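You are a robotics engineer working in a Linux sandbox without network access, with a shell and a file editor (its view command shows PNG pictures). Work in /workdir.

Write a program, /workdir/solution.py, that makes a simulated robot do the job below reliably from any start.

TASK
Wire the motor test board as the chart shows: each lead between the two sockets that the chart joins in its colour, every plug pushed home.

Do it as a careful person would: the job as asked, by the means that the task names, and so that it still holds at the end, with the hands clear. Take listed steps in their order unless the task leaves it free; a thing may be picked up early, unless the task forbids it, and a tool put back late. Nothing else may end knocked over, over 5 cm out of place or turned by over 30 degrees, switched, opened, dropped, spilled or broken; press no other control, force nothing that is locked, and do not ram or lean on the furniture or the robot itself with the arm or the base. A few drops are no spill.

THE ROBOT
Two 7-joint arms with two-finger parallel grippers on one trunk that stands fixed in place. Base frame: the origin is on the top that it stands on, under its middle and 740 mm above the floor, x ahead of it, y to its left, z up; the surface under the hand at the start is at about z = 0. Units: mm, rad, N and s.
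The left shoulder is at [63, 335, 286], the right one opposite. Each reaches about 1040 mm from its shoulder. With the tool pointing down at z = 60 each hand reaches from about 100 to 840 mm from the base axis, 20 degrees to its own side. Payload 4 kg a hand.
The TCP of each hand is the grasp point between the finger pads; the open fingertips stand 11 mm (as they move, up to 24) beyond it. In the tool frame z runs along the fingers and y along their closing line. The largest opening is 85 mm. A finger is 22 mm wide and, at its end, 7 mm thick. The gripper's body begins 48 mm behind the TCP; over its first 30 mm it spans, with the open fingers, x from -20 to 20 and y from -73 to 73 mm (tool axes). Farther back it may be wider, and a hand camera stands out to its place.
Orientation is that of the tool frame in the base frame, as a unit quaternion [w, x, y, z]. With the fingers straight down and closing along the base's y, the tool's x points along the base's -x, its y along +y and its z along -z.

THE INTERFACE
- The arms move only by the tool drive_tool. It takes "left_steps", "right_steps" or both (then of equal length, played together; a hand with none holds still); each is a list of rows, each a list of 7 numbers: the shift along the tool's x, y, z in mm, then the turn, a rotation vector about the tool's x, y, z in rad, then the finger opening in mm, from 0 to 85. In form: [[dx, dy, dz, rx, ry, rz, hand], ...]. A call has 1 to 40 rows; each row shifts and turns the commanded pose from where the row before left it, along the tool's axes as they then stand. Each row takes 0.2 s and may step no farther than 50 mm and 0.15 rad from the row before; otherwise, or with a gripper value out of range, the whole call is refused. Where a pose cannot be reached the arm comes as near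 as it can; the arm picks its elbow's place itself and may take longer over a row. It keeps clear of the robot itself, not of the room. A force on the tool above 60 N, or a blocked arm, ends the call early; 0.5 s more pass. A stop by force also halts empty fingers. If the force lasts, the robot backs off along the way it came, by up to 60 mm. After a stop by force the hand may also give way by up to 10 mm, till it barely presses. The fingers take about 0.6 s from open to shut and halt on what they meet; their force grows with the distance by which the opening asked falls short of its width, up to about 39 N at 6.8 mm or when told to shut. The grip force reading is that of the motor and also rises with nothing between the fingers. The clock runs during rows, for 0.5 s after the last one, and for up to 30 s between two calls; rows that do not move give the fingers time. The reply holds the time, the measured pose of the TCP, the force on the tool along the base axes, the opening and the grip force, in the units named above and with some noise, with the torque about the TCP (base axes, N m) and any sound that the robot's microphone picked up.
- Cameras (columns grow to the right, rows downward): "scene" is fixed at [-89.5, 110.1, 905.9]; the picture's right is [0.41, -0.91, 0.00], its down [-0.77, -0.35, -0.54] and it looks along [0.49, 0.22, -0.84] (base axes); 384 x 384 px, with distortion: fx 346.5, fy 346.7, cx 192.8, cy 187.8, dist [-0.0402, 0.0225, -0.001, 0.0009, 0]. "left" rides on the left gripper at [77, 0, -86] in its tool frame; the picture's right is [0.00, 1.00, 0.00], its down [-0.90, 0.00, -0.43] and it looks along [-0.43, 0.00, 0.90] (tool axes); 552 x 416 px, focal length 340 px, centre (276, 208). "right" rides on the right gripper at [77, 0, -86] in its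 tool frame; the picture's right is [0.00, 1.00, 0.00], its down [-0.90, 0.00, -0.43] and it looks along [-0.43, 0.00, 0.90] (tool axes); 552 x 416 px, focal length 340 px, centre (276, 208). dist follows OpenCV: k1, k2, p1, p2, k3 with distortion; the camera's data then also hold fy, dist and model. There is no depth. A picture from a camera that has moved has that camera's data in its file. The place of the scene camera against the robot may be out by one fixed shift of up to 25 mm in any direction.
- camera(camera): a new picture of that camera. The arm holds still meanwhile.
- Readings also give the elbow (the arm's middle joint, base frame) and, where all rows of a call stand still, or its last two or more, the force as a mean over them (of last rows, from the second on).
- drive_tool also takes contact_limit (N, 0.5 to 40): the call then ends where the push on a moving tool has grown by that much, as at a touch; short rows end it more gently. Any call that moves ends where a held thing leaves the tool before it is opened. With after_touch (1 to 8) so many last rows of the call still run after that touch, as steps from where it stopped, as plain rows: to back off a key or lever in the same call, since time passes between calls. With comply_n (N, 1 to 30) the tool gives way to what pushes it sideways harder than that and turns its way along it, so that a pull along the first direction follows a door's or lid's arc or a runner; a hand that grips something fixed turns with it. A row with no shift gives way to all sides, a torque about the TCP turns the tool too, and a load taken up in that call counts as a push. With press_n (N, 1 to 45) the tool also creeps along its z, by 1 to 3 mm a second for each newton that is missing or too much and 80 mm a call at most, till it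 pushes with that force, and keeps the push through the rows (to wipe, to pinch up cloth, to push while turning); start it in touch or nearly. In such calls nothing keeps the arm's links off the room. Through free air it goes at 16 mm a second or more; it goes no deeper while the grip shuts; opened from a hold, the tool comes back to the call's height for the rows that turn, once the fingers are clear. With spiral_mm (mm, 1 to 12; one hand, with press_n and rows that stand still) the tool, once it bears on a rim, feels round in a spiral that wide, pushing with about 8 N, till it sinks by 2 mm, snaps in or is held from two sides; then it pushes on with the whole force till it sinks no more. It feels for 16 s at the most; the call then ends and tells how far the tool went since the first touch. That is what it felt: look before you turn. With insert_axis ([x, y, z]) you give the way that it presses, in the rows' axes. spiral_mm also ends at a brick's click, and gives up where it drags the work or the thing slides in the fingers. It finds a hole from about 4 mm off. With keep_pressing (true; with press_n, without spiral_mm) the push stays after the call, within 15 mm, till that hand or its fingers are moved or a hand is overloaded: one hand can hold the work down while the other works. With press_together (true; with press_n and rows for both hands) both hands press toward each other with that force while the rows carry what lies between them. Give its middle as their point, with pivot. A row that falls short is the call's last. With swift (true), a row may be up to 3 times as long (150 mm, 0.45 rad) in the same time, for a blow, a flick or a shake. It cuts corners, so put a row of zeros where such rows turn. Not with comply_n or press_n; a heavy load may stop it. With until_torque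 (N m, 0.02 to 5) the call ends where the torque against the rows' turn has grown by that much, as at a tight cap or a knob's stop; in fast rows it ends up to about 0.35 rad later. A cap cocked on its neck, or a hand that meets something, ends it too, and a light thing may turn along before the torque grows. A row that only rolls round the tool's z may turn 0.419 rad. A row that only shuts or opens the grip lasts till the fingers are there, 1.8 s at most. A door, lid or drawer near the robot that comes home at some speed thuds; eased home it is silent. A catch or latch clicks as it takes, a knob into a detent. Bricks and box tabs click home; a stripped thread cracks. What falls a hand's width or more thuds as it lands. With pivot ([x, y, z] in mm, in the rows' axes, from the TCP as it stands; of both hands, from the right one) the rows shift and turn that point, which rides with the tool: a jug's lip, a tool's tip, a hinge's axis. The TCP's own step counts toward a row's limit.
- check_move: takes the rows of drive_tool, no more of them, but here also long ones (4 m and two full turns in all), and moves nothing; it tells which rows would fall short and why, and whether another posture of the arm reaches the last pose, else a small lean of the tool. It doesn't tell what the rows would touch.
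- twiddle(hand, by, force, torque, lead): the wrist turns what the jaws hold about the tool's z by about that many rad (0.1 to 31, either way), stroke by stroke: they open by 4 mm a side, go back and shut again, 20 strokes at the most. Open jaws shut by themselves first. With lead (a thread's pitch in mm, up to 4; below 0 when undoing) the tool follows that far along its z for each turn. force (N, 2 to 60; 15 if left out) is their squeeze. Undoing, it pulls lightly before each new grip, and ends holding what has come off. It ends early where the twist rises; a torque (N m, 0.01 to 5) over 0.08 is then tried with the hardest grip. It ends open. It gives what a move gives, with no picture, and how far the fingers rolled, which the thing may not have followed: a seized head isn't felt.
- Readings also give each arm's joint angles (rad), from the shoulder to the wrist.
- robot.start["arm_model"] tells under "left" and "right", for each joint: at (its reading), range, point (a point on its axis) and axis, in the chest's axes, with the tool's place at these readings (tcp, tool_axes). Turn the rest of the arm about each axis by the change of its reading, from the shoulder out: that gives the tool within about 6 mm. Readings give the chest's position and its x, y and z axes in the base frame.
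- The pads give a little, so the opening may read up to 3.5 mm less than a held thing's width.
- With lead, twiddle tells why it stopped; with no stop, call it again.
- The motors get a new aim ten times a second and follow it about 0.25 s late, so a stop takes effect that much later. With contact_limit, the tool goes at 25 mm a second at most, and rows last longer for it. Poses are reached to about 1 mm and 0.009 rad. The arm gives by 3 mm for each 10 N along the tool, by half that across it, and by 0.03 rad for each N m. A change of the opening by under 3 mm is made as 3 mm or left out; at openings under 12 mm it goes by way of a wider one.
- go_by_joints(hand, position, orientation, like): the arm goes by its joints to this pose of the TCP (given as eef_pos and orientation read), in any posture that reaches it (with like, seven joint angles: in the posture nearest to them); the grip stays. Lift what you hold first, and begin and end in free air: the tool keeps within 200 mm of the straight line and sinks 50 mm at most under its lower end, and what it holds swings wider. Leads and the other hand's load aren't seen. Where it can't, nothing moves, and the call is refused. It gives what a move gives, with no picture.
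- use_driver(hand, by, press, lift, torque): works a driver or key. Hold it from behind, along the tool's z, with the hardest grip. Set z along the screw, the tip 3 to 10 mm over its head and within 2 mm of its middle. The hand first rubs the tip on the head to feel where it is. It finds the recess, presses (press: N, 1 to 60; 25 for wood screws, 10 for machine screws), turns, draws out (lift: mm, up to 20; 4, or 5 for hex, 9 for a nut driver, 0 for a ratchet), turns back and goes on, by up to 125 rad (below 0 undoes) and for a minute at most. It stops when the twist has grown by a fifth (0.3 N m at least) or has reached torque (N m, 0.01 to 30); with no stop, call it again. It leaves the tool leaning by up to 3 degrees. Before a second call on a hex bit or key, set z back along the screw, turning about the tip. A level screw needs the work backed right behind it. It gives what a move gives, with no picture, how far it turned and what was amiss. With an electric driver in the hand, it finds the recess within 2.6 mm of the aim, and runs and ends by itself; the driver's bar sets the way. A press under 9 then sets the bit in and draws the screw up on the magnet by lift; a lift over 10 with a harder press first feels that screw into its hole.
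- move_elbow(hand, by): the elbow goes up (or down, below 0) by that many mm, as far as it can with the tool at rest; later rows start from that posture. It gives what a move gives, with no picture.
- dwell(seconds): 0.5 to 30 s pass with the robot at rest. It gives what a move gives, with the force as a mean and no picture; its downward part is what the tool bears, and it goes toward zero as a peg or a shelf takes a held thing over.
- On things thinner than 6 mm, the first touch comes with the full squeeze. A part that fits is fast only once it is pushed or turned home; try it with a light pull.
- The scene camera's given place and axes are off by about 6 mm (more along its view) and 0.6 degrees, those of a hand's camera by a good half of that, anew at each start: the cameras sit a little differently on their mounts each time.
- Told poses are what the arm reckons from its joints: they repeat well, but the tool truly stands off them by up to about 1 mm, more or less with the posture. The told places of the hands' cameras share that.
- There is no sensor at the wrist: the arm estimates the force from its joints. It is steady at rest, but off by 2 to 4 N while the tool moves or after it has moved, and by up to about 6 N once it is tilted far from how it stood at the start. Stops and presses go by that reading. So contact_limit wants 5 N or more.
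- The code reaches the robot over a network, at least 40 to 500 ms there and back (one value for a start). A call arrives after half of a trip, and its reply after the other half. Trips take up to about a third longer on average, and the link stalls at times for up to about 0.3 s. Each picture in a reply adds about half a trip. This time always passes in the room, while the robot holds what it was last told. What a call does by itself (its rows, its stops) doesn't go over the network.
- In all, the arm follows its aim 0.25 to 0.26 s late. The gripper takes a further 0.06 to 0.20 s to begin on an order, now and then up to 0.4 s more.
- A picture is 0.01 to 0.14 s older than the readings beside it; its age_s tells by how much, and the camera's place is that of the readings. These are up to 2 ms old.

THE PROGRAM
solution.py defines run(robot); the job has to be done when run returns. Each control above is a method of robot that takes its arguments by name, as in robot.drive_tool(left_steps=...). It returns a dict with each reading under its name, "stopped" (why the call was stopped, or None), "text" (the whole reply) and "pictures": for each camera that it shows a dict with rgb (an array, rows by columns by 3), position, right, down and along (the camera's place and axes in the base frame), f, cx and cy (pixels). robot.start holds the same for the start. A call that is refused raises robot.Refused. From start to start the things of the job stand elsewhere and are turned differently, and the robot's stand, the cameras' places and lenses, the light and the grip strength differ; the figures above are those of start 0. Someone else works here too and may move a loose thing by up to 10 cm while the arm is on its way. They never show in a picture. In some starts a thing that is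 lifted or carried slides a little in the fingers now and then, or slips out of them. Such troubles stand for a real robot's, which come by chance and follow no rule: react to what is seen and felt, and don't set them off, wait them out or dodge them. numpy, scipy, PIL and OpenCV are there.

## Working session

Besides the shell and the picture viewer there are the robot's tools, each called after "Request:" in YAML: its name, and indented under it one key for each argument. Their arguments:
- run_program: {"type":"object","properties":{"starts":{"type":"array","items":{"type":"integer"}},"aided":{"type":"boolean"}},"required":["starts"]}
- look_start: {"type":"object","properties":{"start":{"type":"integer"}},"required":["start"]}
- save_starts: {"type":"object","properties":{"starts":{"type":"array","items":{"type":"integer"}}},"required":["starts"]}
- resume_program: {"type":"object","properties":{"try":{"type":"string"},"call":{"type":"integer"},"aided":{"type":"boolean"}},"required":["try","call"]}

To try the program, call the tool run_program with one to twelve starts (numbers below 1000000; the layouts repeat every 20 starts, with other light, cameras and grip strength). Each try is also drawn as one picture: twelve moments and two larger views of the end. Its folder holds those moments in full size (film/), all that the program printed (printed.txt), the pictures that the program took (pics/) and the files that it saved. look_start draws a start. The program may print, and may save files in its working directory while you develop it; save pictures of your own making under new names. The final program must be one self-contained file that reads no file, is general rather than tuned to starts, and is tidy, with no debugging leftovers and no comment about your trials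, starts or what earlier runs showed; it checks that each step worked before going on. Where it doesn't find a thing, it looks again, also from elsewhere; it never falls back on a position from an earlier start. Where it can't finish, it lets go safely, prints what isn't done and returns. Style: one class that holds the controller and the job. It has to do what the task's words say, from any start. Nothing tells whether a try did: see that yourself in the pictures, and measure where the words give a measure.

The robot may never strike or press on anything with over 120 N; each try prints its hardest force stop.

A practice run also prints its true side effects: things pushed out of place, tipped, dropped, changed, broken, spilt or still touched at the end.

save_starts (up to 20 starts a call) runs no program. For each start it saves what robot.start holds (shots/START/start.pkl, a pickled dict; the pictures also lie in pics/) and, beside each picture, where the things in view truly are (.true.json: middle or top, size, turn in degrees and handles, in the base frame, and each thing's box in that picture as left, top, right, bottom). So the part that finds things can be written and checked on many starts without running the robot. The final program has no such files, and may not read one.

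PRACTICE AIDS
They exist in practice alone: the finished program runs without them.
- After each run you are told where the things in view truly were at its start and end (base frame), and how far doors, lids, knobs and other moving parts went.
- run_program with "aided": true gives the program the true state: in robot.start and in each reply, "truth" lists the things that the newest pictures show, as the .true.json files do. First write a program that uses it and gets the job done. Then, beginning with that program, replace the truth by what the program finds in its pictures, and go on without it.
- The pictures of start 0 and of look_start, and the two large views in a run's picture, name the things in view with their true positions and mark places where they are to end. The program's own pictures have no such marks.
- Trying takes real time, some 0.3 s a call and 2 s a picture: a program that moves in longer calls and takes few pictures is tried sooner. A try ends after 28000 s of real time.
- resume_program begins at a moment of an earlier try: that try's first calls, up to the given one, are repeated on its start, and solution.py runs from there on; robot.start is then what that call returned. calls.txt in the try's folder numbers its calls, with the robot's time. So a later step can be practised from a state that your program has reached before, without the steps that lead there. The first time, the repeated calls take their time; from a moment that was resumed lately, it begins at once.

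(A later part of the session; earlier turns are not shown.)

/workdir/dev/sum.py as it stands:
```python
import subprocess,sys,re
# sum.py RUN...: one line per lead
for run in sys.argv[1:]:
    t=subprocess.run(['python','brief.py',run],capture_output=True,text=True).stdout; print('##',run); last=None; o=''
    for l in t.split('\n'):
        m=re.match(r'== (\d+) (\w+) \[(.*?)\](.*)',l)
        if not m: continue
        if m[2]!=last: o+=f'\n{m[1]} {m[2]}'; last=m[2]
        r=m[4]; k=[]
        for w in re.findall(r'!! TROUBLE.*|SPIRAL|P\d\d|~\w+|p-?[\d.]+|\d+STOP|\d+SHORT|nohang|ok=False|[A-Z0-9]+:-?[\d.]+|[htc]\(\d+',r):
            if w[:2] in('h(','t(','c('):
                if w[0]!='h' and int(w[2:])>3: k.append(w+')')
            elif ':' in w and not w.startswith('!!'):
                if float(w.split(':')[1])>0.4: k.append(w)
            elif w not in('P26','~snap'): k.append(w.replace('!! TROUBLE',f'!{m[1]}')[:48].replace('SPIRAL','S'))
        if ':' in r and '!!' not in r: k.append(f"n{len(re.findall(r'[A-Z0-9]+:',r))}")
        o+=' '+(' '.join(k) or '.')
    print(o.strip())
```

Request:
run_program:
  starts: [40,45,46,49,52,56,57,59,54,53,43,50]
  aided: true

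```text
start 40: the program ran to its end; ended at 1278 s after 615 calls; force stops 0; side effects: none; picture: runs/025_start40/film.png
truly, at the start (base frame, mm): blue lead middle [548.0, 418.0, 3.0]; blue plug middle [474.0, 512.0, 6.0], turned 39.0 degrees; blue plug middle [624.0, 327.0, 6.0], turned 41.0 degrees; brown lead middle [714.0, 374.0, 3.0]; brown plug middle [610.0, 433.0, 6.0], turned 61.0 degrees; brown plug middle [818.0, 316.0, 6.0], turned 61.0 degrees; white lead middle [358.0, 128.0, 3.0]; white plug middle [268.0, 205.0, 6.0], turned 50.0 degrees; white plug middle [449.0, 51.0, 6.0], turned 50.0 degrees; yellow lead middle [618.0, 318.0, 3.0]; yellow plug middle [563.0, 423.0, 6.0], turned 29.0 degrees; yellow plug middle [677.0, 215.0, 6.0], turned 30.0 degrees; red lead middle [369.0, 11.0, 3.0]; red plug middle [301.0, 109.0, 6.0], turned 35.0 degrees; red plug middle [438.0, -86.0, 6.0], turned 35.0 degrees; green lead middle [641.0, 504.0, 3.0]
truly, at the end (base frame, mm): blue lead middle [507.0, 310.0, 94.0]; blue plug middle [546.0, 302.0, 41.0], turned -38.0 degrees; blue plug middle [500.0, 355.0, 41.0], turned -20.0 degrees; brown lead middle [435.0, 379.0, 109.0]; brown plug middle [461.0, 395.0, 41.0], turned -17.0 degrees; brown plug middle [424.0, 357.0, 41.0], turned 15.0 degrees; white lead middle [470.0, 256.0, 98.0]; white plug middle [518.0, 274.0, 41.0], turned -53.0 degrees; white plug middle [413.0, 269.0, 41.0], turned 0.0 degrees; yellow lead middle [455.0, 252.0, 78.0]; yellow plug middle [438.0, 294.0, 42.0], turned 179.0 degrees; yellow plug middle [489.0, 246.0, 41.0], turned 158.0 degrees; red lead middle [472.0, 264.0, 101.0]; red plug middle [463.0, 318.0, 41.0], turned -45.0 degrees;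 red plug middle [461.0, 217.0, 41.0], turned -77.0 degrees; green lead middle [390.0, 202.0, 108.0]
Trouble: a plug has slipped from the fingers
end t 1277.7 wall 1703 calls 615 plugged 14

start 45: the program ran to its end; ended at 1450 s after 600 calls; force stops 1, the hardest at 61 N; side effects: none; picture: runs/025_start45/film.png
truly, at the start (base frame, mm): blue lead middle [261.0, 157.0, 3.0]; blue plug middle [146.0, 129.0, 6.0], turned 109.0 degrees; blue plug middle [379.0, 174.0, 6.0], turned 97.0 degrees; brown lead middle [344.0, 264.0, 3.0]; brown plug middle [225.0, 260.0, 6.0], turned 92.0 degrees; brown plug middle [463.0, 269.0, 6.0], turned 92.0 degrees; white lead middle [298.0, -181.0, 3.0]; white plug middle [180.0, -170.0, 6.0], turned 84.0 degrees; white plug middle [417.0, -182.0, 6.0], turned 92.0 degrees; yellow lead middle [304.0, 209.0, 3.0]; yellow plug middle [185.0, 202.0, 6.0], turned 94.0 degrees; yellow plug middle [423.0, 218.0, 6.0], turned 94.0 degrees; red lead middle [421.0, -197.0, 3.0]; red plug middle [302.0, -194.0, 6.0], turned 89.0 degrees; red plug middle [540.0, -200.0, 6.0], turned 89.0 degrees; green lead middle [434.0, 292.0, 3.0]
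truly, at the end (base frame, mm): blue lead middle [335.0, 76.0, 85.0]; blue plug middle [302.0, 105.0, 41.0], turned -40.0 degrees; blue plug middle [372.0, 100.0, 41.0], turned -131.0 degrees; brown lead middle [226.0, 79.0, 101.0]; brown plug middle [247.0, 52.0, 41.0], turned -164.0 degrees; brown plug middle [247.0, 105.0, 41.0], turned 80.0 degrees; white lead middle [342.0, 26.0, 104.0]; white plug middle [372.0, 60.0, 42.0], turned -24.0 degrees; white plug middle [302.0, -18.0, 42.0], turned 9.0 degrees; yellow lead middle [340.0, 6.0, 86.0]; yellow plug middle [372.0, 20.0, 41.0], turned 30.0 degrees; yellow plug middle [302.0, 17.0, 41.0], turned 150.0 degrees; red lead middle [344.0, 15.0, 103.0]; red plug middle [372.0, -20.0, 41.0], turned 91.0 degrees; red plug middle [302.0, 52.0, 41.0], turned 153.0 degrees; green lead middle [335.0, -77.0, 107.0]
Trouble: a lead is caught on the left hand
end t 1450.2 wall 1814 calls 600 plugged 14

start 46: the program ran to its end; ended at 1253 s after 617 calls; force stops 0; side effects: none; picture: runs/025_start46/film.png
truly, at the start (base frame, mm): blue lead middle [293.0, 125.0, 3.0]; blue plug middle [174.0, 136.0, 6.0], turned 85.0 degrees; blue plug middle [411.0, 114.0, 6.0], turned 85.0 degrees; brown lead middle [398.0, 228.0, 3.0]; brown plug middle [287.0, 273.0, 6.0], turned 68.0 degrees; brown plug middle [508.0, 184.0, 6.0], turned 68.0 degrees; white lead middle [271.0, -229.0, 3.0]; white plug middle [152.0, -222.0, 6.0], turned 87.0 degrees; white plug middle [390.0, -234.0, 6.0], turned 87.0 degrees; yellow lead middle [236.0, 186.0, 3.0]; yellow plug middle [120.0, 210.0, 6.0], turned 79.0 degrees; yellow plug middle [353.0, 165.0, 6.0], turned 79.0 degrees; red lead middle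 [373.0, -276.0, 3.0]; red plug middle [254.0, -274.0, 6.0], turned 89.0 degrees; red plug middle [492.0, -277.0, 6.0], turned 89.0 degrees; green lead middle [271.0, 287.0, 3.0]
truly, at the end (base frame, mm): blue lead middle [273.0, 32.0, 93.0]; blue plug middle [252.0, 55.0, 41.0], turned -38.0 degrees; blue plug middle [322.0, 50.0, 41.0], turned 111.0 degrees; brown lead middle [180.0, 23.0, 102.0]; brown plug middle [197.0, 2.0, 41.0], turned -48.0 degrees; brown plug middle [197.0, 55.0, 41.0], turned 169.0 degrees; white lead middle [270.0, -21.0, 95.0]; white plug middle [252.0, -68.0, 41.0], turned -131.0 degrees; white plug middle [322.0, 10.0, 41.0], turned 158.0 degrees; yellow lead middle [270.0, -46.0, 65.0]; yellow plug middle [252.0, -33.0, 41.0], turned -40.0 degrees; yellow plug middle [322.0, -30.0, 41.0], turned -160.0 degrees; red lead middle [272.0, -44.0, 84.0]; red plug middle [252.0, 2.0, 41.0], turned -40.0 degrees; red plug middle [322.0, -70.0, 41.0], turned -88.0 degrees; green lead middle [286.0, -129.0, 107.0]
end t 1253.3 wall 1673 calls 617 plugged 14

start 49: the program ran to its end; ended at 1140 s after 597 calls; force stops 0; side effects: none; picture: runs/025_start49/film.png
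truly, at the start (base frame, mm): blue lead middle [568.0, 360.0, 3.0]; blue plug middle [494.0, 453.0, 6.0], turned 39.0 degrees; blue plug middle [643.0, 267.0, 6.0], turned 39.0 degrees; brown lead middle [615.0, 441.0, 3.0]; brown plug middle [532.0, 526.0, 6.0], turned 44.0 degrees; brown plug middle [698.0, 356.0, 6.0], turned 44.0 degrees; white lead middle [254.0, 188.0, 3.0]; white plug middle [150.0, 246.0, 6.0], turned 61.0 degrees; white plug middle [359.0, 131.0, 6.0], turned 61.0 degrees; yellow lead middle [590.0, 394.0, 3.0]; yellow plug middle [510.0, 482.0, 6.0], turned 43.0 degrees; yellow plug middle [672.0, 308.0, 6.0], turned 43.0 degrees; red lead middle [356.0, 64.0, 3.0]; red plug middle [275.0, 151.0, 6.0], turned 43.0 degrees; red plug middle [438.0, -22.0, 6.0], turned 43.0 degrees; green lead middle [763.0, 378.0, 3.0]
truly, at the end (base frame, mm): blue lead middle [508.0, 309.0, 91.0]; blue plug middle [546.0, 303.0, 41.0], turned -29.0 degrees; blue plug middle [500.0, 356.0, 41.0], turned -20.0 degrees; brown lead middle [435.0, 379.0, 109.0]; brown plug middle [461.0, 395.0, 42.0], turned -10.0 degrees; brown plug middle [424.0, 357.0, 41.0], turned 20.0 degrees; white lead middle [461.0, 273.0, 104.0]; white plug middle [413.0, 268.0, 41.0], turned 177.0 degrees; white plug middle [518.0, 274.0, 42.0], turned 118.0 degrees; yellow lead middle [458.0, 250.0, 80.0]; yellow plug middle [438.0, 293.0, 41.0], turned 178.0 degrees; yellow plug middle [490.0, 246.0, 41.0], turned 159.0 degrees; red lead middle [475.0, 251.0, 94.0]; red plug middle [463.0, 318.0, 41.0], turned -28.0 degrees; red plug middle [461.0, 217.0, 41.0], turned -90.0 degrees; green lead middle [389.0, 202.0, 107.0]
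end t 1140.1 wall 1518 calls 597 plugged 14

start 52: the program ran to its end; ended at 1342 s after 599 calls; force stops 0; side effects: none; picture: runs/025_start52/film.png
truly, at the start (base frame, mm): blue lead middle [566.0, 396.0, 3.0]; blue plug middle [480.0, 478.0, 6.0], turned 47.0 degrees; blue plug middle [653.0, 315.0, 6.0], turned 47.0 degrees; brown lead middle [667.0, 476.0, 5.0]; brown plug middle [557.0, 519.0, 6.0], turned 69.0 degrees; brown plug middle [774.0, 424.0, 6.0], turned 58.0 degrees; white lead middle [301.0, 185.0, 3.0]; white plug middle [225.0, 277.0, 6.0], turned 37.0 degrees; white plug middle [378.0, 95.0, 6.0], turned 37.0 degrees; yellow lead middle [627.0, 308.0, 3.0]; yellow plug middle [529.0, 375.0, 6.0], turned 56.0 degrees; yellow plug middle [726.0, 242.0, 6.0], turned 56.0 degrees; red lead middle [366.0, 102.0, 6.0]; red plug middle [305.0, 205.0, 6.0], turned 29.0 degrees; red plug middle [433.0, 5.0, 6.0], turned 37.0 degrees; green lead middle [673.0, 462.0, 3.0]
truly, at the end (base frame, mm): blue lead middle [508.0, 309.0, 93.0]; blue plug middle [546.0, 302.0, 41.0], turned -28.0 degrees; blue plug middle [500.0, 355.0, 41.0], turned -18.0 degrees; brown lead middle [436.0, 377.0, 109.0]; brown plug middle [461.0, 395.0, 41.0], turned -9.0 degrees; brown plug middle [424.0, 357.0, 41.0], turned 19.0 degrees; white lead middle [471.0, 254.0, 95.0]; white plug middle [413.0, 269.0, 41.0], turned -168.0 degrees; white plug middle [518.0, 274.0, 41.0], turned 131.0 degrees; yellow lead middle [457.0, 250.0, 76.0]; yellow plug middle [438.0, 293.0, 41.0], turned 179.0 degrees; yellow plug middle [490.0, 246.0, 41.0], turned 160.0 degrees; red lead middle [483.0, 261.0, 94.0]; red plug middle [463.0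, 318.0, 41.0], turned -49.0 degrees; red plug middle [461.0, 217.0, 41.0], turned -80.0 degrees; green lead middle [389.0, 202.0, 107.0]
end t 1341.4 wall 1728 calls 599 plugged 14

start 56: the program ran to its end; ended at 1446 s after 597 calls; force stops 0; side effects: none; picture: runs/025_start56/film.png
truly, at the start (base frame, mm): blue lead middle [231.0, 124.0, 3.0]; blue plug middle [112.0, 125.0, 6.0], turned 90.0 degrees; blue plug middle [350.0, 124.0, 6.0], turned 90.0 degrees; brown lead middle [367.0, 199.0, 3.0]; brown plug middle [248.0, 196.0, 6.0], turned 91.0 degrees; brown plug middle [486.0, 202.0, 6.0], turned 91.0 degrees; white lead middle [380.0, -197.0, 3.0]; white plug middle [261.0, -189.0, 6.0], turned 86.0 degrees; white plug middle [498.0, -205.0, 6.0], turned 86.0 degrees; yellow lead middle [253.0, 163.0, 3.0]; yellow plug middle [134.0, 165.0, 6.0], turned 89.0 degrees; yellow plug middle [372.0, 162.0, 6.0], turned 89.0 degrees; red lead middle [421.0, -265.0, 3.0]; red plug middle [303.0, -246.0, 6.0], turned 81.0 degrees; red plug middle [538.0, -282.0, 6.0], turned 81.0 degrees; green lead middle [234.0, 218.0, 3.0]
truly, at the end (base frame, mm): blue lead middle [277.0, 42.0, 102.0]; blue plug middle [252.0, 55.0, 41.0], turned -39.0 degrees; blue plug middle [322.0, 50.0, 41.0], turned 120.0 degrees; brown lead middle [176.0, 34.0, 76.0]; brown plug middle [197.0, 55.0, 41.0], turned -10.0 degrees; brown plug middle [197.0, 2.0, 41.0], turned 131.0 degrees; white lead middle [273.0, -25.0, 99.0]; white plug middle [252.0, -68.0, 41.0], turned -135.0 degrees; white plug middle [322.0, 10.0, 41.0], turned 158.0 degrees; yellow lead middle [277.0, -51.0, 77.0]; yellow plug middle [252.0, -33.0, 41.0], turned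 -39.0 degrees; yellow plug middle [322.0, -30.0, 41.0], turned -152.0 degrees; red lead middle [275.0, -45.0, 97.0]; red plug middle [252.0, 2.0, 41.0], turned -38.0 degrees; red plug middle [322.0, -70.0, 41.0], turned -108.0 degrees; green lead middle [285.0, -135.0, 108.0]
end t 1445.8 wall 1799 calls 597 plugged 14

start 57: the program ran to its end; ended at 1333 s after 612 calls; force stops 0; side effects: none; picture: runs/025_start57/film.png
truly, at the start (base frame, mm): blue lead middle [247.0, 52.0, 3.0]; blue plug middle [129.0, 34.0, 6.0], turned 99.0 degrees; blue plug middle [364.0, 71.0, 6.0], turned 99.0 degrees; brown lead middle [460.0, 169.0, 3.0]; brown plug middle [341.0, 167.0, 6.0], turned 91.0 degrees; brown plug middle [579.0, 172.0, 6.0], turned 91.0 degrees; white lead middle [406.0, -291.0, 6.0]; white plug middle [297.0, -335.0, 6.0], turned 119.0 degrees; white plug middle [523.0, -270.0, 6.0], turned 95.0 degrees; yellow lead middle [377.0, 106.0, 3.0]; yellow plug middle [259.0, 119.0, 6.0], turned 84.0 degrees; yellow plug middle [496.0, 94.0, 6.0], turned 84.0 degrees; red lead middle [301.0, -285.0, 3.0]; red plug middle [185.0, -260.0, 6.0], turned 79.0 degrees; red plug middle [418.0, -310.0, 6.0], turned 79.0 degrees; green lead middle [358.0, 214.0, 3.0]
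truly, at the end (base frame, mm): blue lead middle [319.0, -19.0, 87.0]; blue plug middle [302.0, 5.0, 41.0], turned -39.0 degrees; blue plug middle [372.0, 0.0, 41.0], turned 122.0 degrees; brown lead middle [246.0, -35.0, 105.0]; brown plug middle [247.0, 5.0, 41.0], turned -10.0 degrees; brown plug middle [247.0, -48.0, 41.0], turned 161.0 degrees; white lead middle [335.0, -85.0, 102.0]; white plug middle [302.0, -118.0, 41.0], turned -164.0 degrees; white plug middle [372.0, -40.0, 41.0], turned 167.0 degrees; yellow lead middle [329.0, -98.0, 75.0]; yellow plug middle [372.0, -80.0, 41.0], turned 29.0 degrees; yellow plug middle [302.0, -83.0, 41.0], turned 149.0 degrees; red lead middle [326.0, -92.0, 99.0]; red plug middle [372.0, -120.0, 41.0], turned 91.0 degrees; red plug middle [302.0, -48.0, 41.0], turned -179.0 degrees; green lead middle [334.0, -186.0, 108.0]
Trouble: a plug has slipped from the fingers
end t 1333.3 wall 1742 calls 612 plugged 14

start 59: the program ran to its end; ended at 1193 s after 625 calls; force stops 0; side effects: none; picture: runs/025_start59/film.png
truly, at the start (base frame, mm): blue lead middle [651.0, 354.0, 3.0]; blue plug middle [557.0, 426.0, 6.0], turned 53.0 degrees; blue plug middle [746.0, 283.0, 6.0], turned 53.0 degrees; brown lead middle [742.0, 412.0, 3.0]; brown plug middle [649.0, 487.0, 6.0], turned 52.0 degrees; brown plug middle [835.0, 339.0, 6.0], turned 52.0 degrees; white lead middle [439.0, 84.0, 3.0]; white plug middle [358.0, 171.0, 6.0], turned 43.0 degrees; white plug middle [520.0, -4.0, 6.0], turned 43.0 degrees; yellow lead middle [654.0, 438.0, 3.0]; yellow plug middle [577.0, 528.0, 6.0], turned 41.0 degrees; yellow plug middle [733.0, 349.0, 6.0], turned 41.0 degrees; red lead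 middle [375.0, 100.0, 3.0]; red plug middle [296.0, 189.0, 6.0], turned 42.0 degrees; red plug middle [454.0, 11.0, 6.0], turned 42.0 degrees; green lead middle [642.0, 545.0, 3.0]
truly, at the end (base frame, mm): blue lead middle [542.0, 344.0, 87.0]; blue plug middle [535.0, 391.0, 41.0], turned 160.0 degrees; blue plug middle [581.0, 338.0, 41.0], turned 151.0 degrees; brown lead middle [479.0, 408.0, 109.0]; brown plug middle [497.0, 430.0, 41.0], turned -9.0 degrees; brown plug middle [459.0, 392.0, 41.0], turned -9.0 degrees; white lead middle [499.0, 303.0, 104.0]; white plug middle [448.0, 304.0, 41.0], turned 156.0 degrees; white plug middle [553.0, 310.0, 41.0], turned 148.0 degrees; yellow lead middle [488.0, 282.0, 87.0]; yellow plug middle [525.0, 281.0, 41.0], turned -21.0 degrees; yellow plug middle [473.0, 329.0, 41.0], turned -2.0 degrees; red lead middle [478.0, 294.0, 94.0]; red plug middle [498.0, 353.0, 41.0], turned -46.0 degrees; red plug middle [496.0, 253.0, 41.0], turned -79.0 degrees; green lead middle [438.0, 236.0, 98.0]
Trouble: a plug has slipped from the fingers
end t 1192.7 wall 1566 calls 625 plugged 14

start 54: the program ran to its end; ended at 1254 s after 601 calls; force stops 0; side effects: none; picture: runs/025_start54/film.png
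truly, at the start (base frame, mm): blue lead middle [638.0, 395.0, 3.0]; blue plug middle [549.0, 474.0, 6.0], turned 49.0 degrees; blue plug middle [728.0, 316.0, 6.0], turned 49.0 degrees; brown lead middle [686.0, 431.0, 3.0]; brown plug middle [597.0, 510.0, 6.0], turned 49.0 degrees; brown plug middle [775.0, 353.0, 6.0], turned 49.0 degrees; white lead middle [408.0, 126.0, 3.0]; white plug middle [346.0, 227.0, 6.0], turned 32.0 degrees; white plug middle [471.0, 25.0, 6.0], turned 32.0 degrees; yellow lead middle [622.0, 465.0, 3.0]; yellow plug middle [545.0, 555.0, 6.0], turned 36.0 degrees; yellow plug middle [708.0, 383.0, 6.0], turned 45.0 degrees; red lead middle [255.0, 259.0, 3.0]; red plug middle [187.0, 356.0, 6.0], turned 35.0 degrees; red plug middle [324.0, 161.0, 6.0], turned 35.0 degrees; green lead middle [608.0, 628.0, 3.0]
truly, at the end (base frame, mm): blue lead middle [508.0, 380.0, 91.0]; blue plug middle [546.0, 373.0, 41.0], turned -30.0 degrees; blue plug middle [500.0, 426.0, 41.0], turned -19.0 degrees; brown lead middle [445.0, 440.0, 109.0]; brown plug middle [424.0, 428.0, 41.0], turned 170.0 degrees; brown plug middle [461.0, 466.0, 41.0], turned 171.0 degrees; white lead middle [468.0, 333.0, 104.0]; white plug middle [517.0, 345.0, 41.0], turned -42.0 degrees; white plug middle [413.0, 339.0, 41.0], turned -1.0 degrees; yellow lead middle [451.0, 319.0, 81.0]; yellow plug middle [489.0, 317.0, 41.0], turned -20.0 degrees; yellow plug middle [438.0, 364.0, 41.0], turned -11.0 degrees; red lead middle [480.0, 333.0, 97.0]; red plug middle [463.0, 389.0, 41.0], turned -18.0 degrees; red plug middle [461.0, 288.0, 41.0], turned -78.0 degrees; green lead middle [394.0, 267.0, 109.0]
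end t 1254.2 wall 1615 calls 601 plugged 14

start 53: the program ran to its end; ended at 1241 s after 649 calls; force stops 0; side effects: none; picture: runs/025_start53/film.png
truly, at the start (base frame, mm): blue lead middle [281.0, 54.0, 3.0]; blue plug middle [162.0, 41.0, 6.0], turned 96.0 degrees; blue plug middle [399.0, 68.0, 6.0], turned 96.0 degrees; brown lead middle [476.0, 158.0, 3.0]; brown plug middle [359.0, 139.0, 6.0], turned 99.0 degrees; brown plug middle [593.0, 179.0, 6.0], turned 99.0 degrees; white lead middle [370.0, -273.0, 3.0]; white plug middle [252.0, -265.0, 6.0], turned 86.0 degrees; white plug middle [489.0, -281.0, 6.0], turned 86.0 degrees; yellow lead middle [373.0, 112.0, 3.0]; yellow plug middle [255.0, 126.0, 6.0], turned 83.0 degrees; yellow plug middle [491.0, 99.0, 6.0], turned 83.0 degrees; red lead middle [468.0, -331.0, 5.0]; red plug middle [353.0, -302.0, 6.0], turned 82.0 degrees; red plug middle [583.0, -364.0, 6.0], turned 77.0 degrees; green lead middle [409.0, 179.0, 3.0]
truly, at the end (base frame, mm): blue lead middle [328.0, -20.0, 93.0]; blue plug middle [302.0, 5.0, 41.0], turned -40.0 degrees; blue plug middle [372.0, 0.0, 41.0], turned -178.0 degrees; brown lead middle [239.0, -28.0, 108.0]; brown plug middle [247.0, -48.0, 41.0], turned -144.0 degrees; brown plug middle [247.0, 5.0, 41.0], turned 141.0 degrees; white lead middle [333.0, -83.0, 100.0]; white plug middle [372.0, -40.0, 41.0], turned -34.0 degrees; white plug middle [302.0, -118.0, 41.0], turned 29.0 degrees; yellow lead middle [334.0, -96.0, 86.0]; yellow plug middle [372.0, -80.0, 41.0], turned 19.0 degrees; yellow plug middle [302.0, -83.0, 41.0], turned 148.0 degrees; red lead middle [346.0, -88.0, 101.0]; red plug middle [372.0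, -120.0, 41.0], turned 90.0 degrees; red plug middle [302.0, -48.0, 41.0], turned 180.0 degrees; green lead middle [332.0, -188.0, 107.0]
Trouble: a plug has slipped from the fingers
Trouble: a plug has slipped from the fingers
end t 1240.9 wall 1694 calls 649 plugged 14

start 43: the program ran to its end; ended at 1492 s after 701 calls; force stops 0; side effects: none; picture: runs/025_start43/film.png
truly, at the start (base frame, mm): blue lead middle [364.0, 127.0, 3.0]; blue plug middle [245.0, 132.0, 6.0], turned 88.0 degrees; blue plug middle [483.0, 123.0, 6.0], turned 88.0 degrees; brown lead middle [328.0, 202.0, 3.0]; brown plug middle [209.0, 203.0, 6.0], turned 90.0 degrees; brown plug middle [447.0, 203.0, 6.0], turned 90.0 degrees; white lead middle [374.0, -197.0, 3.0]; white plug middle [265.0, -244.0, 6.0], turned 113.0 degrees; white plug middle [482.0, -148.0, 6.0], turned 117.0 degrees; yellow lead middle [400.0, 184.0, 3.0]; yellow plug middle [281.0, 173.0, 6.0], turned 96.0 degrees; yellow plug middle [518.0, 197.0, 6.0], turned 96.0 degrees; red lead middle [250.0, -228.0, 7.0]; red plug middle [133.0, -221.0, 6.0], turned 95.0 degrees; red plug middle [360.0, -270.0, 7.0], turned 59.0 degrees; green lead middle [406.0, 260.0, 3.0]
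truly, at the end (base frame, mm): blue lead middle [279.0, 35.0, 99.0]; blue plug middle [322.0, 50.0, 41.0], turned -42.0 degrees; blue plug middle [252.0, 55.0, 41.0], turned 139.0 degrees; brown lead middle [188.0, 18.0, 105.0]; brown plug middle [197.0, 55.0, 41.0], turned 1.0 degrees; brown plug middle [197.0, 2.0, 41.0], turned 135.0 degrees; white lead middle [279.0, -31.0, 102.0]; white plug middle [252.0, -68.0, 41.0], turned -131.0 degrees; white plug middle [322.0, 10.0, 41.0], turned 159.0 degrees; yellow lead middle [270.0, -42.0, 87.0]; yellow plug middle [322.0, -30.0, 41.0], turned 16.0 degrees; yellow plug middle [252.0, -33.0, 41.0], turned 140.0 degrees; red lead middle [278.0, -43.0, 99.0]; red plug middle [252.0, 2.0, 41.0], turned -37.0 degrees; red plug middle [322.0, -70.0, 42.0], turned -108.0 degrees; green lead middle [284.0, -136.0, 108.0]
end t 1492.1 wall 2010 calls 701 plugged 14

start 50: the program ran to its end; ended at 1242 s after 603 calls; force stops 0; side effects: none; picture: runs/025_start50/film.png
truly, at the start (base frame, mm): blue lead middle [393.0, 142.0, 3.0]; blue plug middle [283.0, 98.0, 6.0], turned 112.0 degrees; blue plug middle [503.0, 188.0, 6.0], turned 112.0 degrees; brown lead middle [208.0, 189.0, 3.0]; brown plug middle [89.0, 194.0, 6.0], turned 88.0 degrees; brown plug middle [327.0, 184.0, 6.0], turned 88.0 degrees; white lead middle [367.0, -226.0, 3.0]; white plug middle [249.0, -212.0, 6.0], turned 88.0 degrees; white plug middle [485.0, -237.0, 6.0], turned 90.0 degrees; yellow lead middle [289.0, 147.0, 3.0]; yellow plug middle [172.0, 125.0, 6.0], turned 101.0 degrees; yellow plug middle [406.0, 171.0, 6.0], turned 101.0 degrees; red lead middle [344.0, -231.0, 5.0]; red plug middle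 [455.0, -187.0, 6.0], turned 112.0 degrees; green lead middle [328.0, 259.0, 3.0]; green plug middle [212.0, 286.0, 6.0], turned 77.0 degrees
truly, at the end (base frame, mm): blue lead middle [277.0, 49.0, 106.0]; blue plug middle [322.0, 50.0, 41.0], turned -70.0 degrees; blue plug middle [252.0, 55.0, 42.0], turned 138.0 degrees; brown lead middle [189.0, 17.0, 105.0]; brown plug middle [197.0, 2.0, 41.0], turned -39.0 degrees; brown plug middle [197.0, 55.0, 41.0], turned 180.0 degrees; white lead middle [269.0, -22.0, 93.0]; white plug middle [322.0, 10.0, 41.0], turned -22.0 degrees; white plug middle [252.0, -68.0, 41.0], turned 49.0 degrees; yellow lead middle [267.0, -41.0, 85.0]; yellow plug middle [322.0, -30.0, 42.0], turned 17.0 degrees; yellow plug middle [252.0, -33.0, 41.0], turned 139.0 degrees; red lead middle [270.0, -44.0, 88.0]; red plug middle [252.0, 2.0, 41.0], turned -41.0 degrees; red plug middle [322.0, -70.0, 41.0], turned -108.0 degrees; green lead middle [287.0, -126.0, 107.0]
end t 1241.6 wall 1684 calls 603 plugged 14
```

```bash
cd /workdir/dev && python sum.py $(cd ../runs; ls -d 025_*) | grep -v "^[0-9]* [a-z]* [. S]*n[0-9]*$" | cut -c1-220; grep -a "ELB" ../runs/025_*/log.txt | sed 's/|.*ELB/ELB/' | cut -c9-110 | head -20
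```

```text
## 025_start40
24 yellow . . . . p0.2 p0.2 n2
107 red . . . . . . S p0.2 S p0.0 n4
201 white . . . . p0.5 p-0.2 1:0.5 n6
275 purple . . . . S p0.2 p-0.2 1:0.5 n8
354 green . . . . p0.0 p0.8 1:0.5 START:0.8 n10
432 blue . . 458STOP !457 a plug has slipped from the fingers . . . p-0.2 p0.0 1:0.5 START:0.8 n12
531 brown . . . . p0.0 p-0.8 1:0.5 START:0.8 n14
## 025_start43
22 yellow . . . . p-0.2 S p0.0 n2
110 red . . . . . . p-0.2 ~pop p-0.2 ~closerHIGHhome n3 ~pop c(4) . . p0.2 p0.0 n4
282 white . . . . S p0.2 p0.2 n6
361 purple . . . . p0.0 p3.0 p0.5 RUN:0.5 n8
444 green . . . . p7.5 S p0.0 ~closerAhome RUN:0.5 n10
532 blue . . . . p3.8 P35 p-0.2 S p4.0 P35 p-0.2 RUN:0.5 n12
621 brown . . . . p-0.2 S p-1.0 RUN:0.5 n14
## 025_start45
28 yellow . . . . p0.2 S p3.8 P35 p0.0 n2
115 red . . . . p-0.2 p-0.2 n4
192 white . . . . p0.2 p0.5 LOW:0.5 n6
267 purple . . . . p-0.2 !317 a lead is caught on the left hand p0.2 LOW:0.5 n8
362 green . . . . p-0.5 p-0.5 LOW:0.5 n10
445 blue . . . . p-0.5 p-0.2 LOW:0.5 n12
520 brown . . . . p0.5 p-1.0 LOW:0.5 IN:0.5 n14
## 025_start46
26 yellow . . . . p0.0 S p0.0 n2
117 red . . . . . . p0.0 p3.5 P35 p0.0 n4
212 white . . . . c(4) S p0.5 S p-0.2 1:0.5 n6
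290 purple . . . . p0.0 S p-0.2 1:0.5 n8
365 green . . . . p-1.0 p0.0 ~closerLOWhome 1:0.5 n10
455 blue . . . . S p-0.2 S p0.0 1:0.5 n12
533 brown . . . . S p6.8 S p-1.0 ~closerINhome 1:0.5 n14
## 025_start49
24 yellow . . . . p0.0 S p0.2 n2
110 red . . . . . . S p0.0 p0.0 n4
202 white . . . . p0.5 S p3.2 p0.2 1:0.5 n6
288 purple . . . . S p0.0 p0.2 1:0.5 n8
366 green . . . . p-0.8 p0.0 1:0.5 n10
444 blue . . . . p-0.2 p0.0 1:0.5 n12
517 brown . . . . p-0.5 S p3.8 P35 p0.2 1:0.5 n14
## 025_start50
24 yellow . . . . S p-0.2 S p0.5 MED:0.5 n2
116 red . . . . . . S p0.2 S p3.5 P35 p-0.2 MED:0.5 n4
215 white . . . . p0.2 p-0.8 MED:0.5 n6
292 purple . . . . p0.0 p-0.8 MED:0.5 n8
367 green . . . . p-0.8 p0.0 MED:0.5 n10
444 blue . . . . p1.0 S p-0.5 MED:0.5 N:1.0 n12
524 brown . . . . S p-0.8 S p-1.0 MED:0.5 N:1.0 n14
## 025_start52
25 yellow . . . . p0.0 S p0.2 n2
107 red . . . . . . p-0.2 c(4) S p0.0 n4
199 white . . . . p0.2 p-0.8 n6
277 purple . . . . p0.5 S p0.0 B:0.5 n8
354 green . . . . S p-0.5 p-0.2 B:0.5 n10
430 blue . . . . p4.0 P35 p0.0 S p8.5 P35 p8.2 P44 p0.2 B:0.5 n12
520 brown . . . . p-0.2 S p-1.0 B:0.5 n14
## 025_start53
25 yellow . . . . p0.0 S p0.0 n2
112 red . . . . 157STOP !156 a plug has slipped from the fingers . . . p0.0 p0.0 n4
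223 white . . . . p0.5 p-0.2 1:0.5 n6
310 purple . . . . p0.0 p0.0 1:0.5 n8
386 green . c(198) c(197) c(197) 414STOP !395 a plug has slipped from the fingers c(197) c(197) c(197) . . p-0.2 p-0.2 1:0.5 n10
481 blue . . . . p-0.5 S p-0.5 1:0.5 n12
573 brown . . . . p-1.0 p-0.8 1:0.5 n14
## 025_start54
24 yellow . . . . p-0.2 c(4) c(4) S p-0.2 n2
112 red . . . . . . c(4) p-0.2 c(4) S p0.0 n4
204 white . . . . p0.2 p-1.0 n6
281 purple . . . . p0.2 S p0.2 ~closerLOWhome n8
363 green . . . . p-0.8 p-0.2 ~closerLOWhome n10
446 blue . . . . p-0.8 S p-0.5 n12
523 brown . . . . p-0.5 S p-1.0 n14
## 025_start56
27 yellow . . . . p0.0 p0.2 n2
114 red . . . . p-0.5 p-0.2 n4
192 white . . . . p0.0 p0.2 n6
270 purple . . . . p0.2 p0.0 n8
350 green . . . . S p-1.0 S p1.5 P35 p0.0 n10
440 blue . . . . p-0.5 p-0.5 n12
519 brown . . . . p0.0 p0.0 n14
## 025_start57
27 yellow . . . . p0.0 S p0.0 n2
117 red . . . . S p-0.2 p-0.2 n4
192 white . . . . p-0.2 S p0.2 n6
272 purple . . . . p-0.2 p-0.2 n8
351 green . . . . p0.2 p0.0 n10
430 blue . . . . !471 a plug has slipped from the fingers . p-0.2 p-0.5 n12
522 brown . . . . p-0.2 p-1.0 n14
## 025_start59
24 yellow . c(4) . . p4.2 P35 p0.0 p0.0 n2
113 red . . 141STOP !139 a plug has slipped from the fingers nohang . . p-0.5 p-0.2 n4
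213 white . . . . p3.2 p-0.2 p5.2 P35 p0.2 n6
314 purple . . . . p0.0 p0.0 n8
394 green . . . . p-0.8 p-0.8 n10
471 blue . . . . p-0.5 p0.0 n12
545 brown . . . . S p-0.8 p-1.0 n14
025_start43/log.txt:12 t=34  travel<look r=32 ELBr175/397
025_start43/log.txt:23 t=70  travel<look r=18 ELBr194/798
025_start46/log.txt:27 t=73  travel<look r=18 ELBr177/797
025_start52/log.txt:9 t=24  travel<look l=9 ELBl241/784
025_start53/log.txt:567 t=1072  travel<look r=40 ELBr209/464
025_start53/log.txt:568 t=1073  travel<look r=3 ELBr197/480
025_start56/log.txt:28 t=90  travel<look r=18 ELBr199/795
025_start57/log.txt:605 t=1316  travel<look r=40 ELBr254/425
025_start57/log.txt:606 t=1317  travel<look r=3 ELBr244/438
025_start59/log.txt:316 t=601  travel<pinch r=9 ELBr175/469
```

```bash
cd /workdir && ls && ls dev dev/src && wc -l dev/src/*
```

```text
__pycache__
dev
mont.py
pics
runs
shots
solution.py
start0
tr.py
view
dev:
ba0.py
brief.py
build.sh
cal.py
e1.py
e2.py
e3.py
e4.py
e5.py
ed.py
exp.sh
f.sh
geo.py
hook.py
kin.py
lib0.py
load.py
mo.py
ortho.py
plan.sh
show.py
src
src_v1
sum.py
t2.py
t_board.py
t_box.py
t_cab.py
t_cal2.py
t_chart.py
t_cl.py
t_cls.py
t_col.py
t_dim.py
t_dim2.py
t_dir.py
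t_dry.py
t_elb.py
t_fit.py
t_fit2.py
t_g.py
t_hang.py
t_ins.py
t_ins2.py
t_ins3.py
t_ins4.py
t_ins5.py
t_lie.py
t_lie2.py
t_lie3.py
t_lie4.py
t_mem.py
t_nh.py
t_nh2.py
t_nh3.py
t_order.py
t_ortho.py
t_pk.py
t_plan.py
t_press.py
t_press2.py
t_recal.py
t_seat.py
t_wh.py
t_wh2.py
t_why.py
t_x.py
t_z.py
trace.py
x_elb.py
x_pull.py
x_ret.py

dev/src:
00_head.py
10_geom.py
15_colour.py
20_board.py
25_plug.py
30_arm.py
80_class.py
85_pick.py
90_job.py
99_run.py
   90 dev/src/00_head.py
  129 dev/src/10_geom.py
   42 dev/src/15_colour.py
  181 dev/src/20_board.py
  249 dev/src/25_plug.py
  213 dev/src/30_arm.py
  353 dev/src/80_class.py
  199 dev/src/85_pick.py
  433 dev/src/90_job.py
    4 dev/src/99_run.py
 1893 total
```

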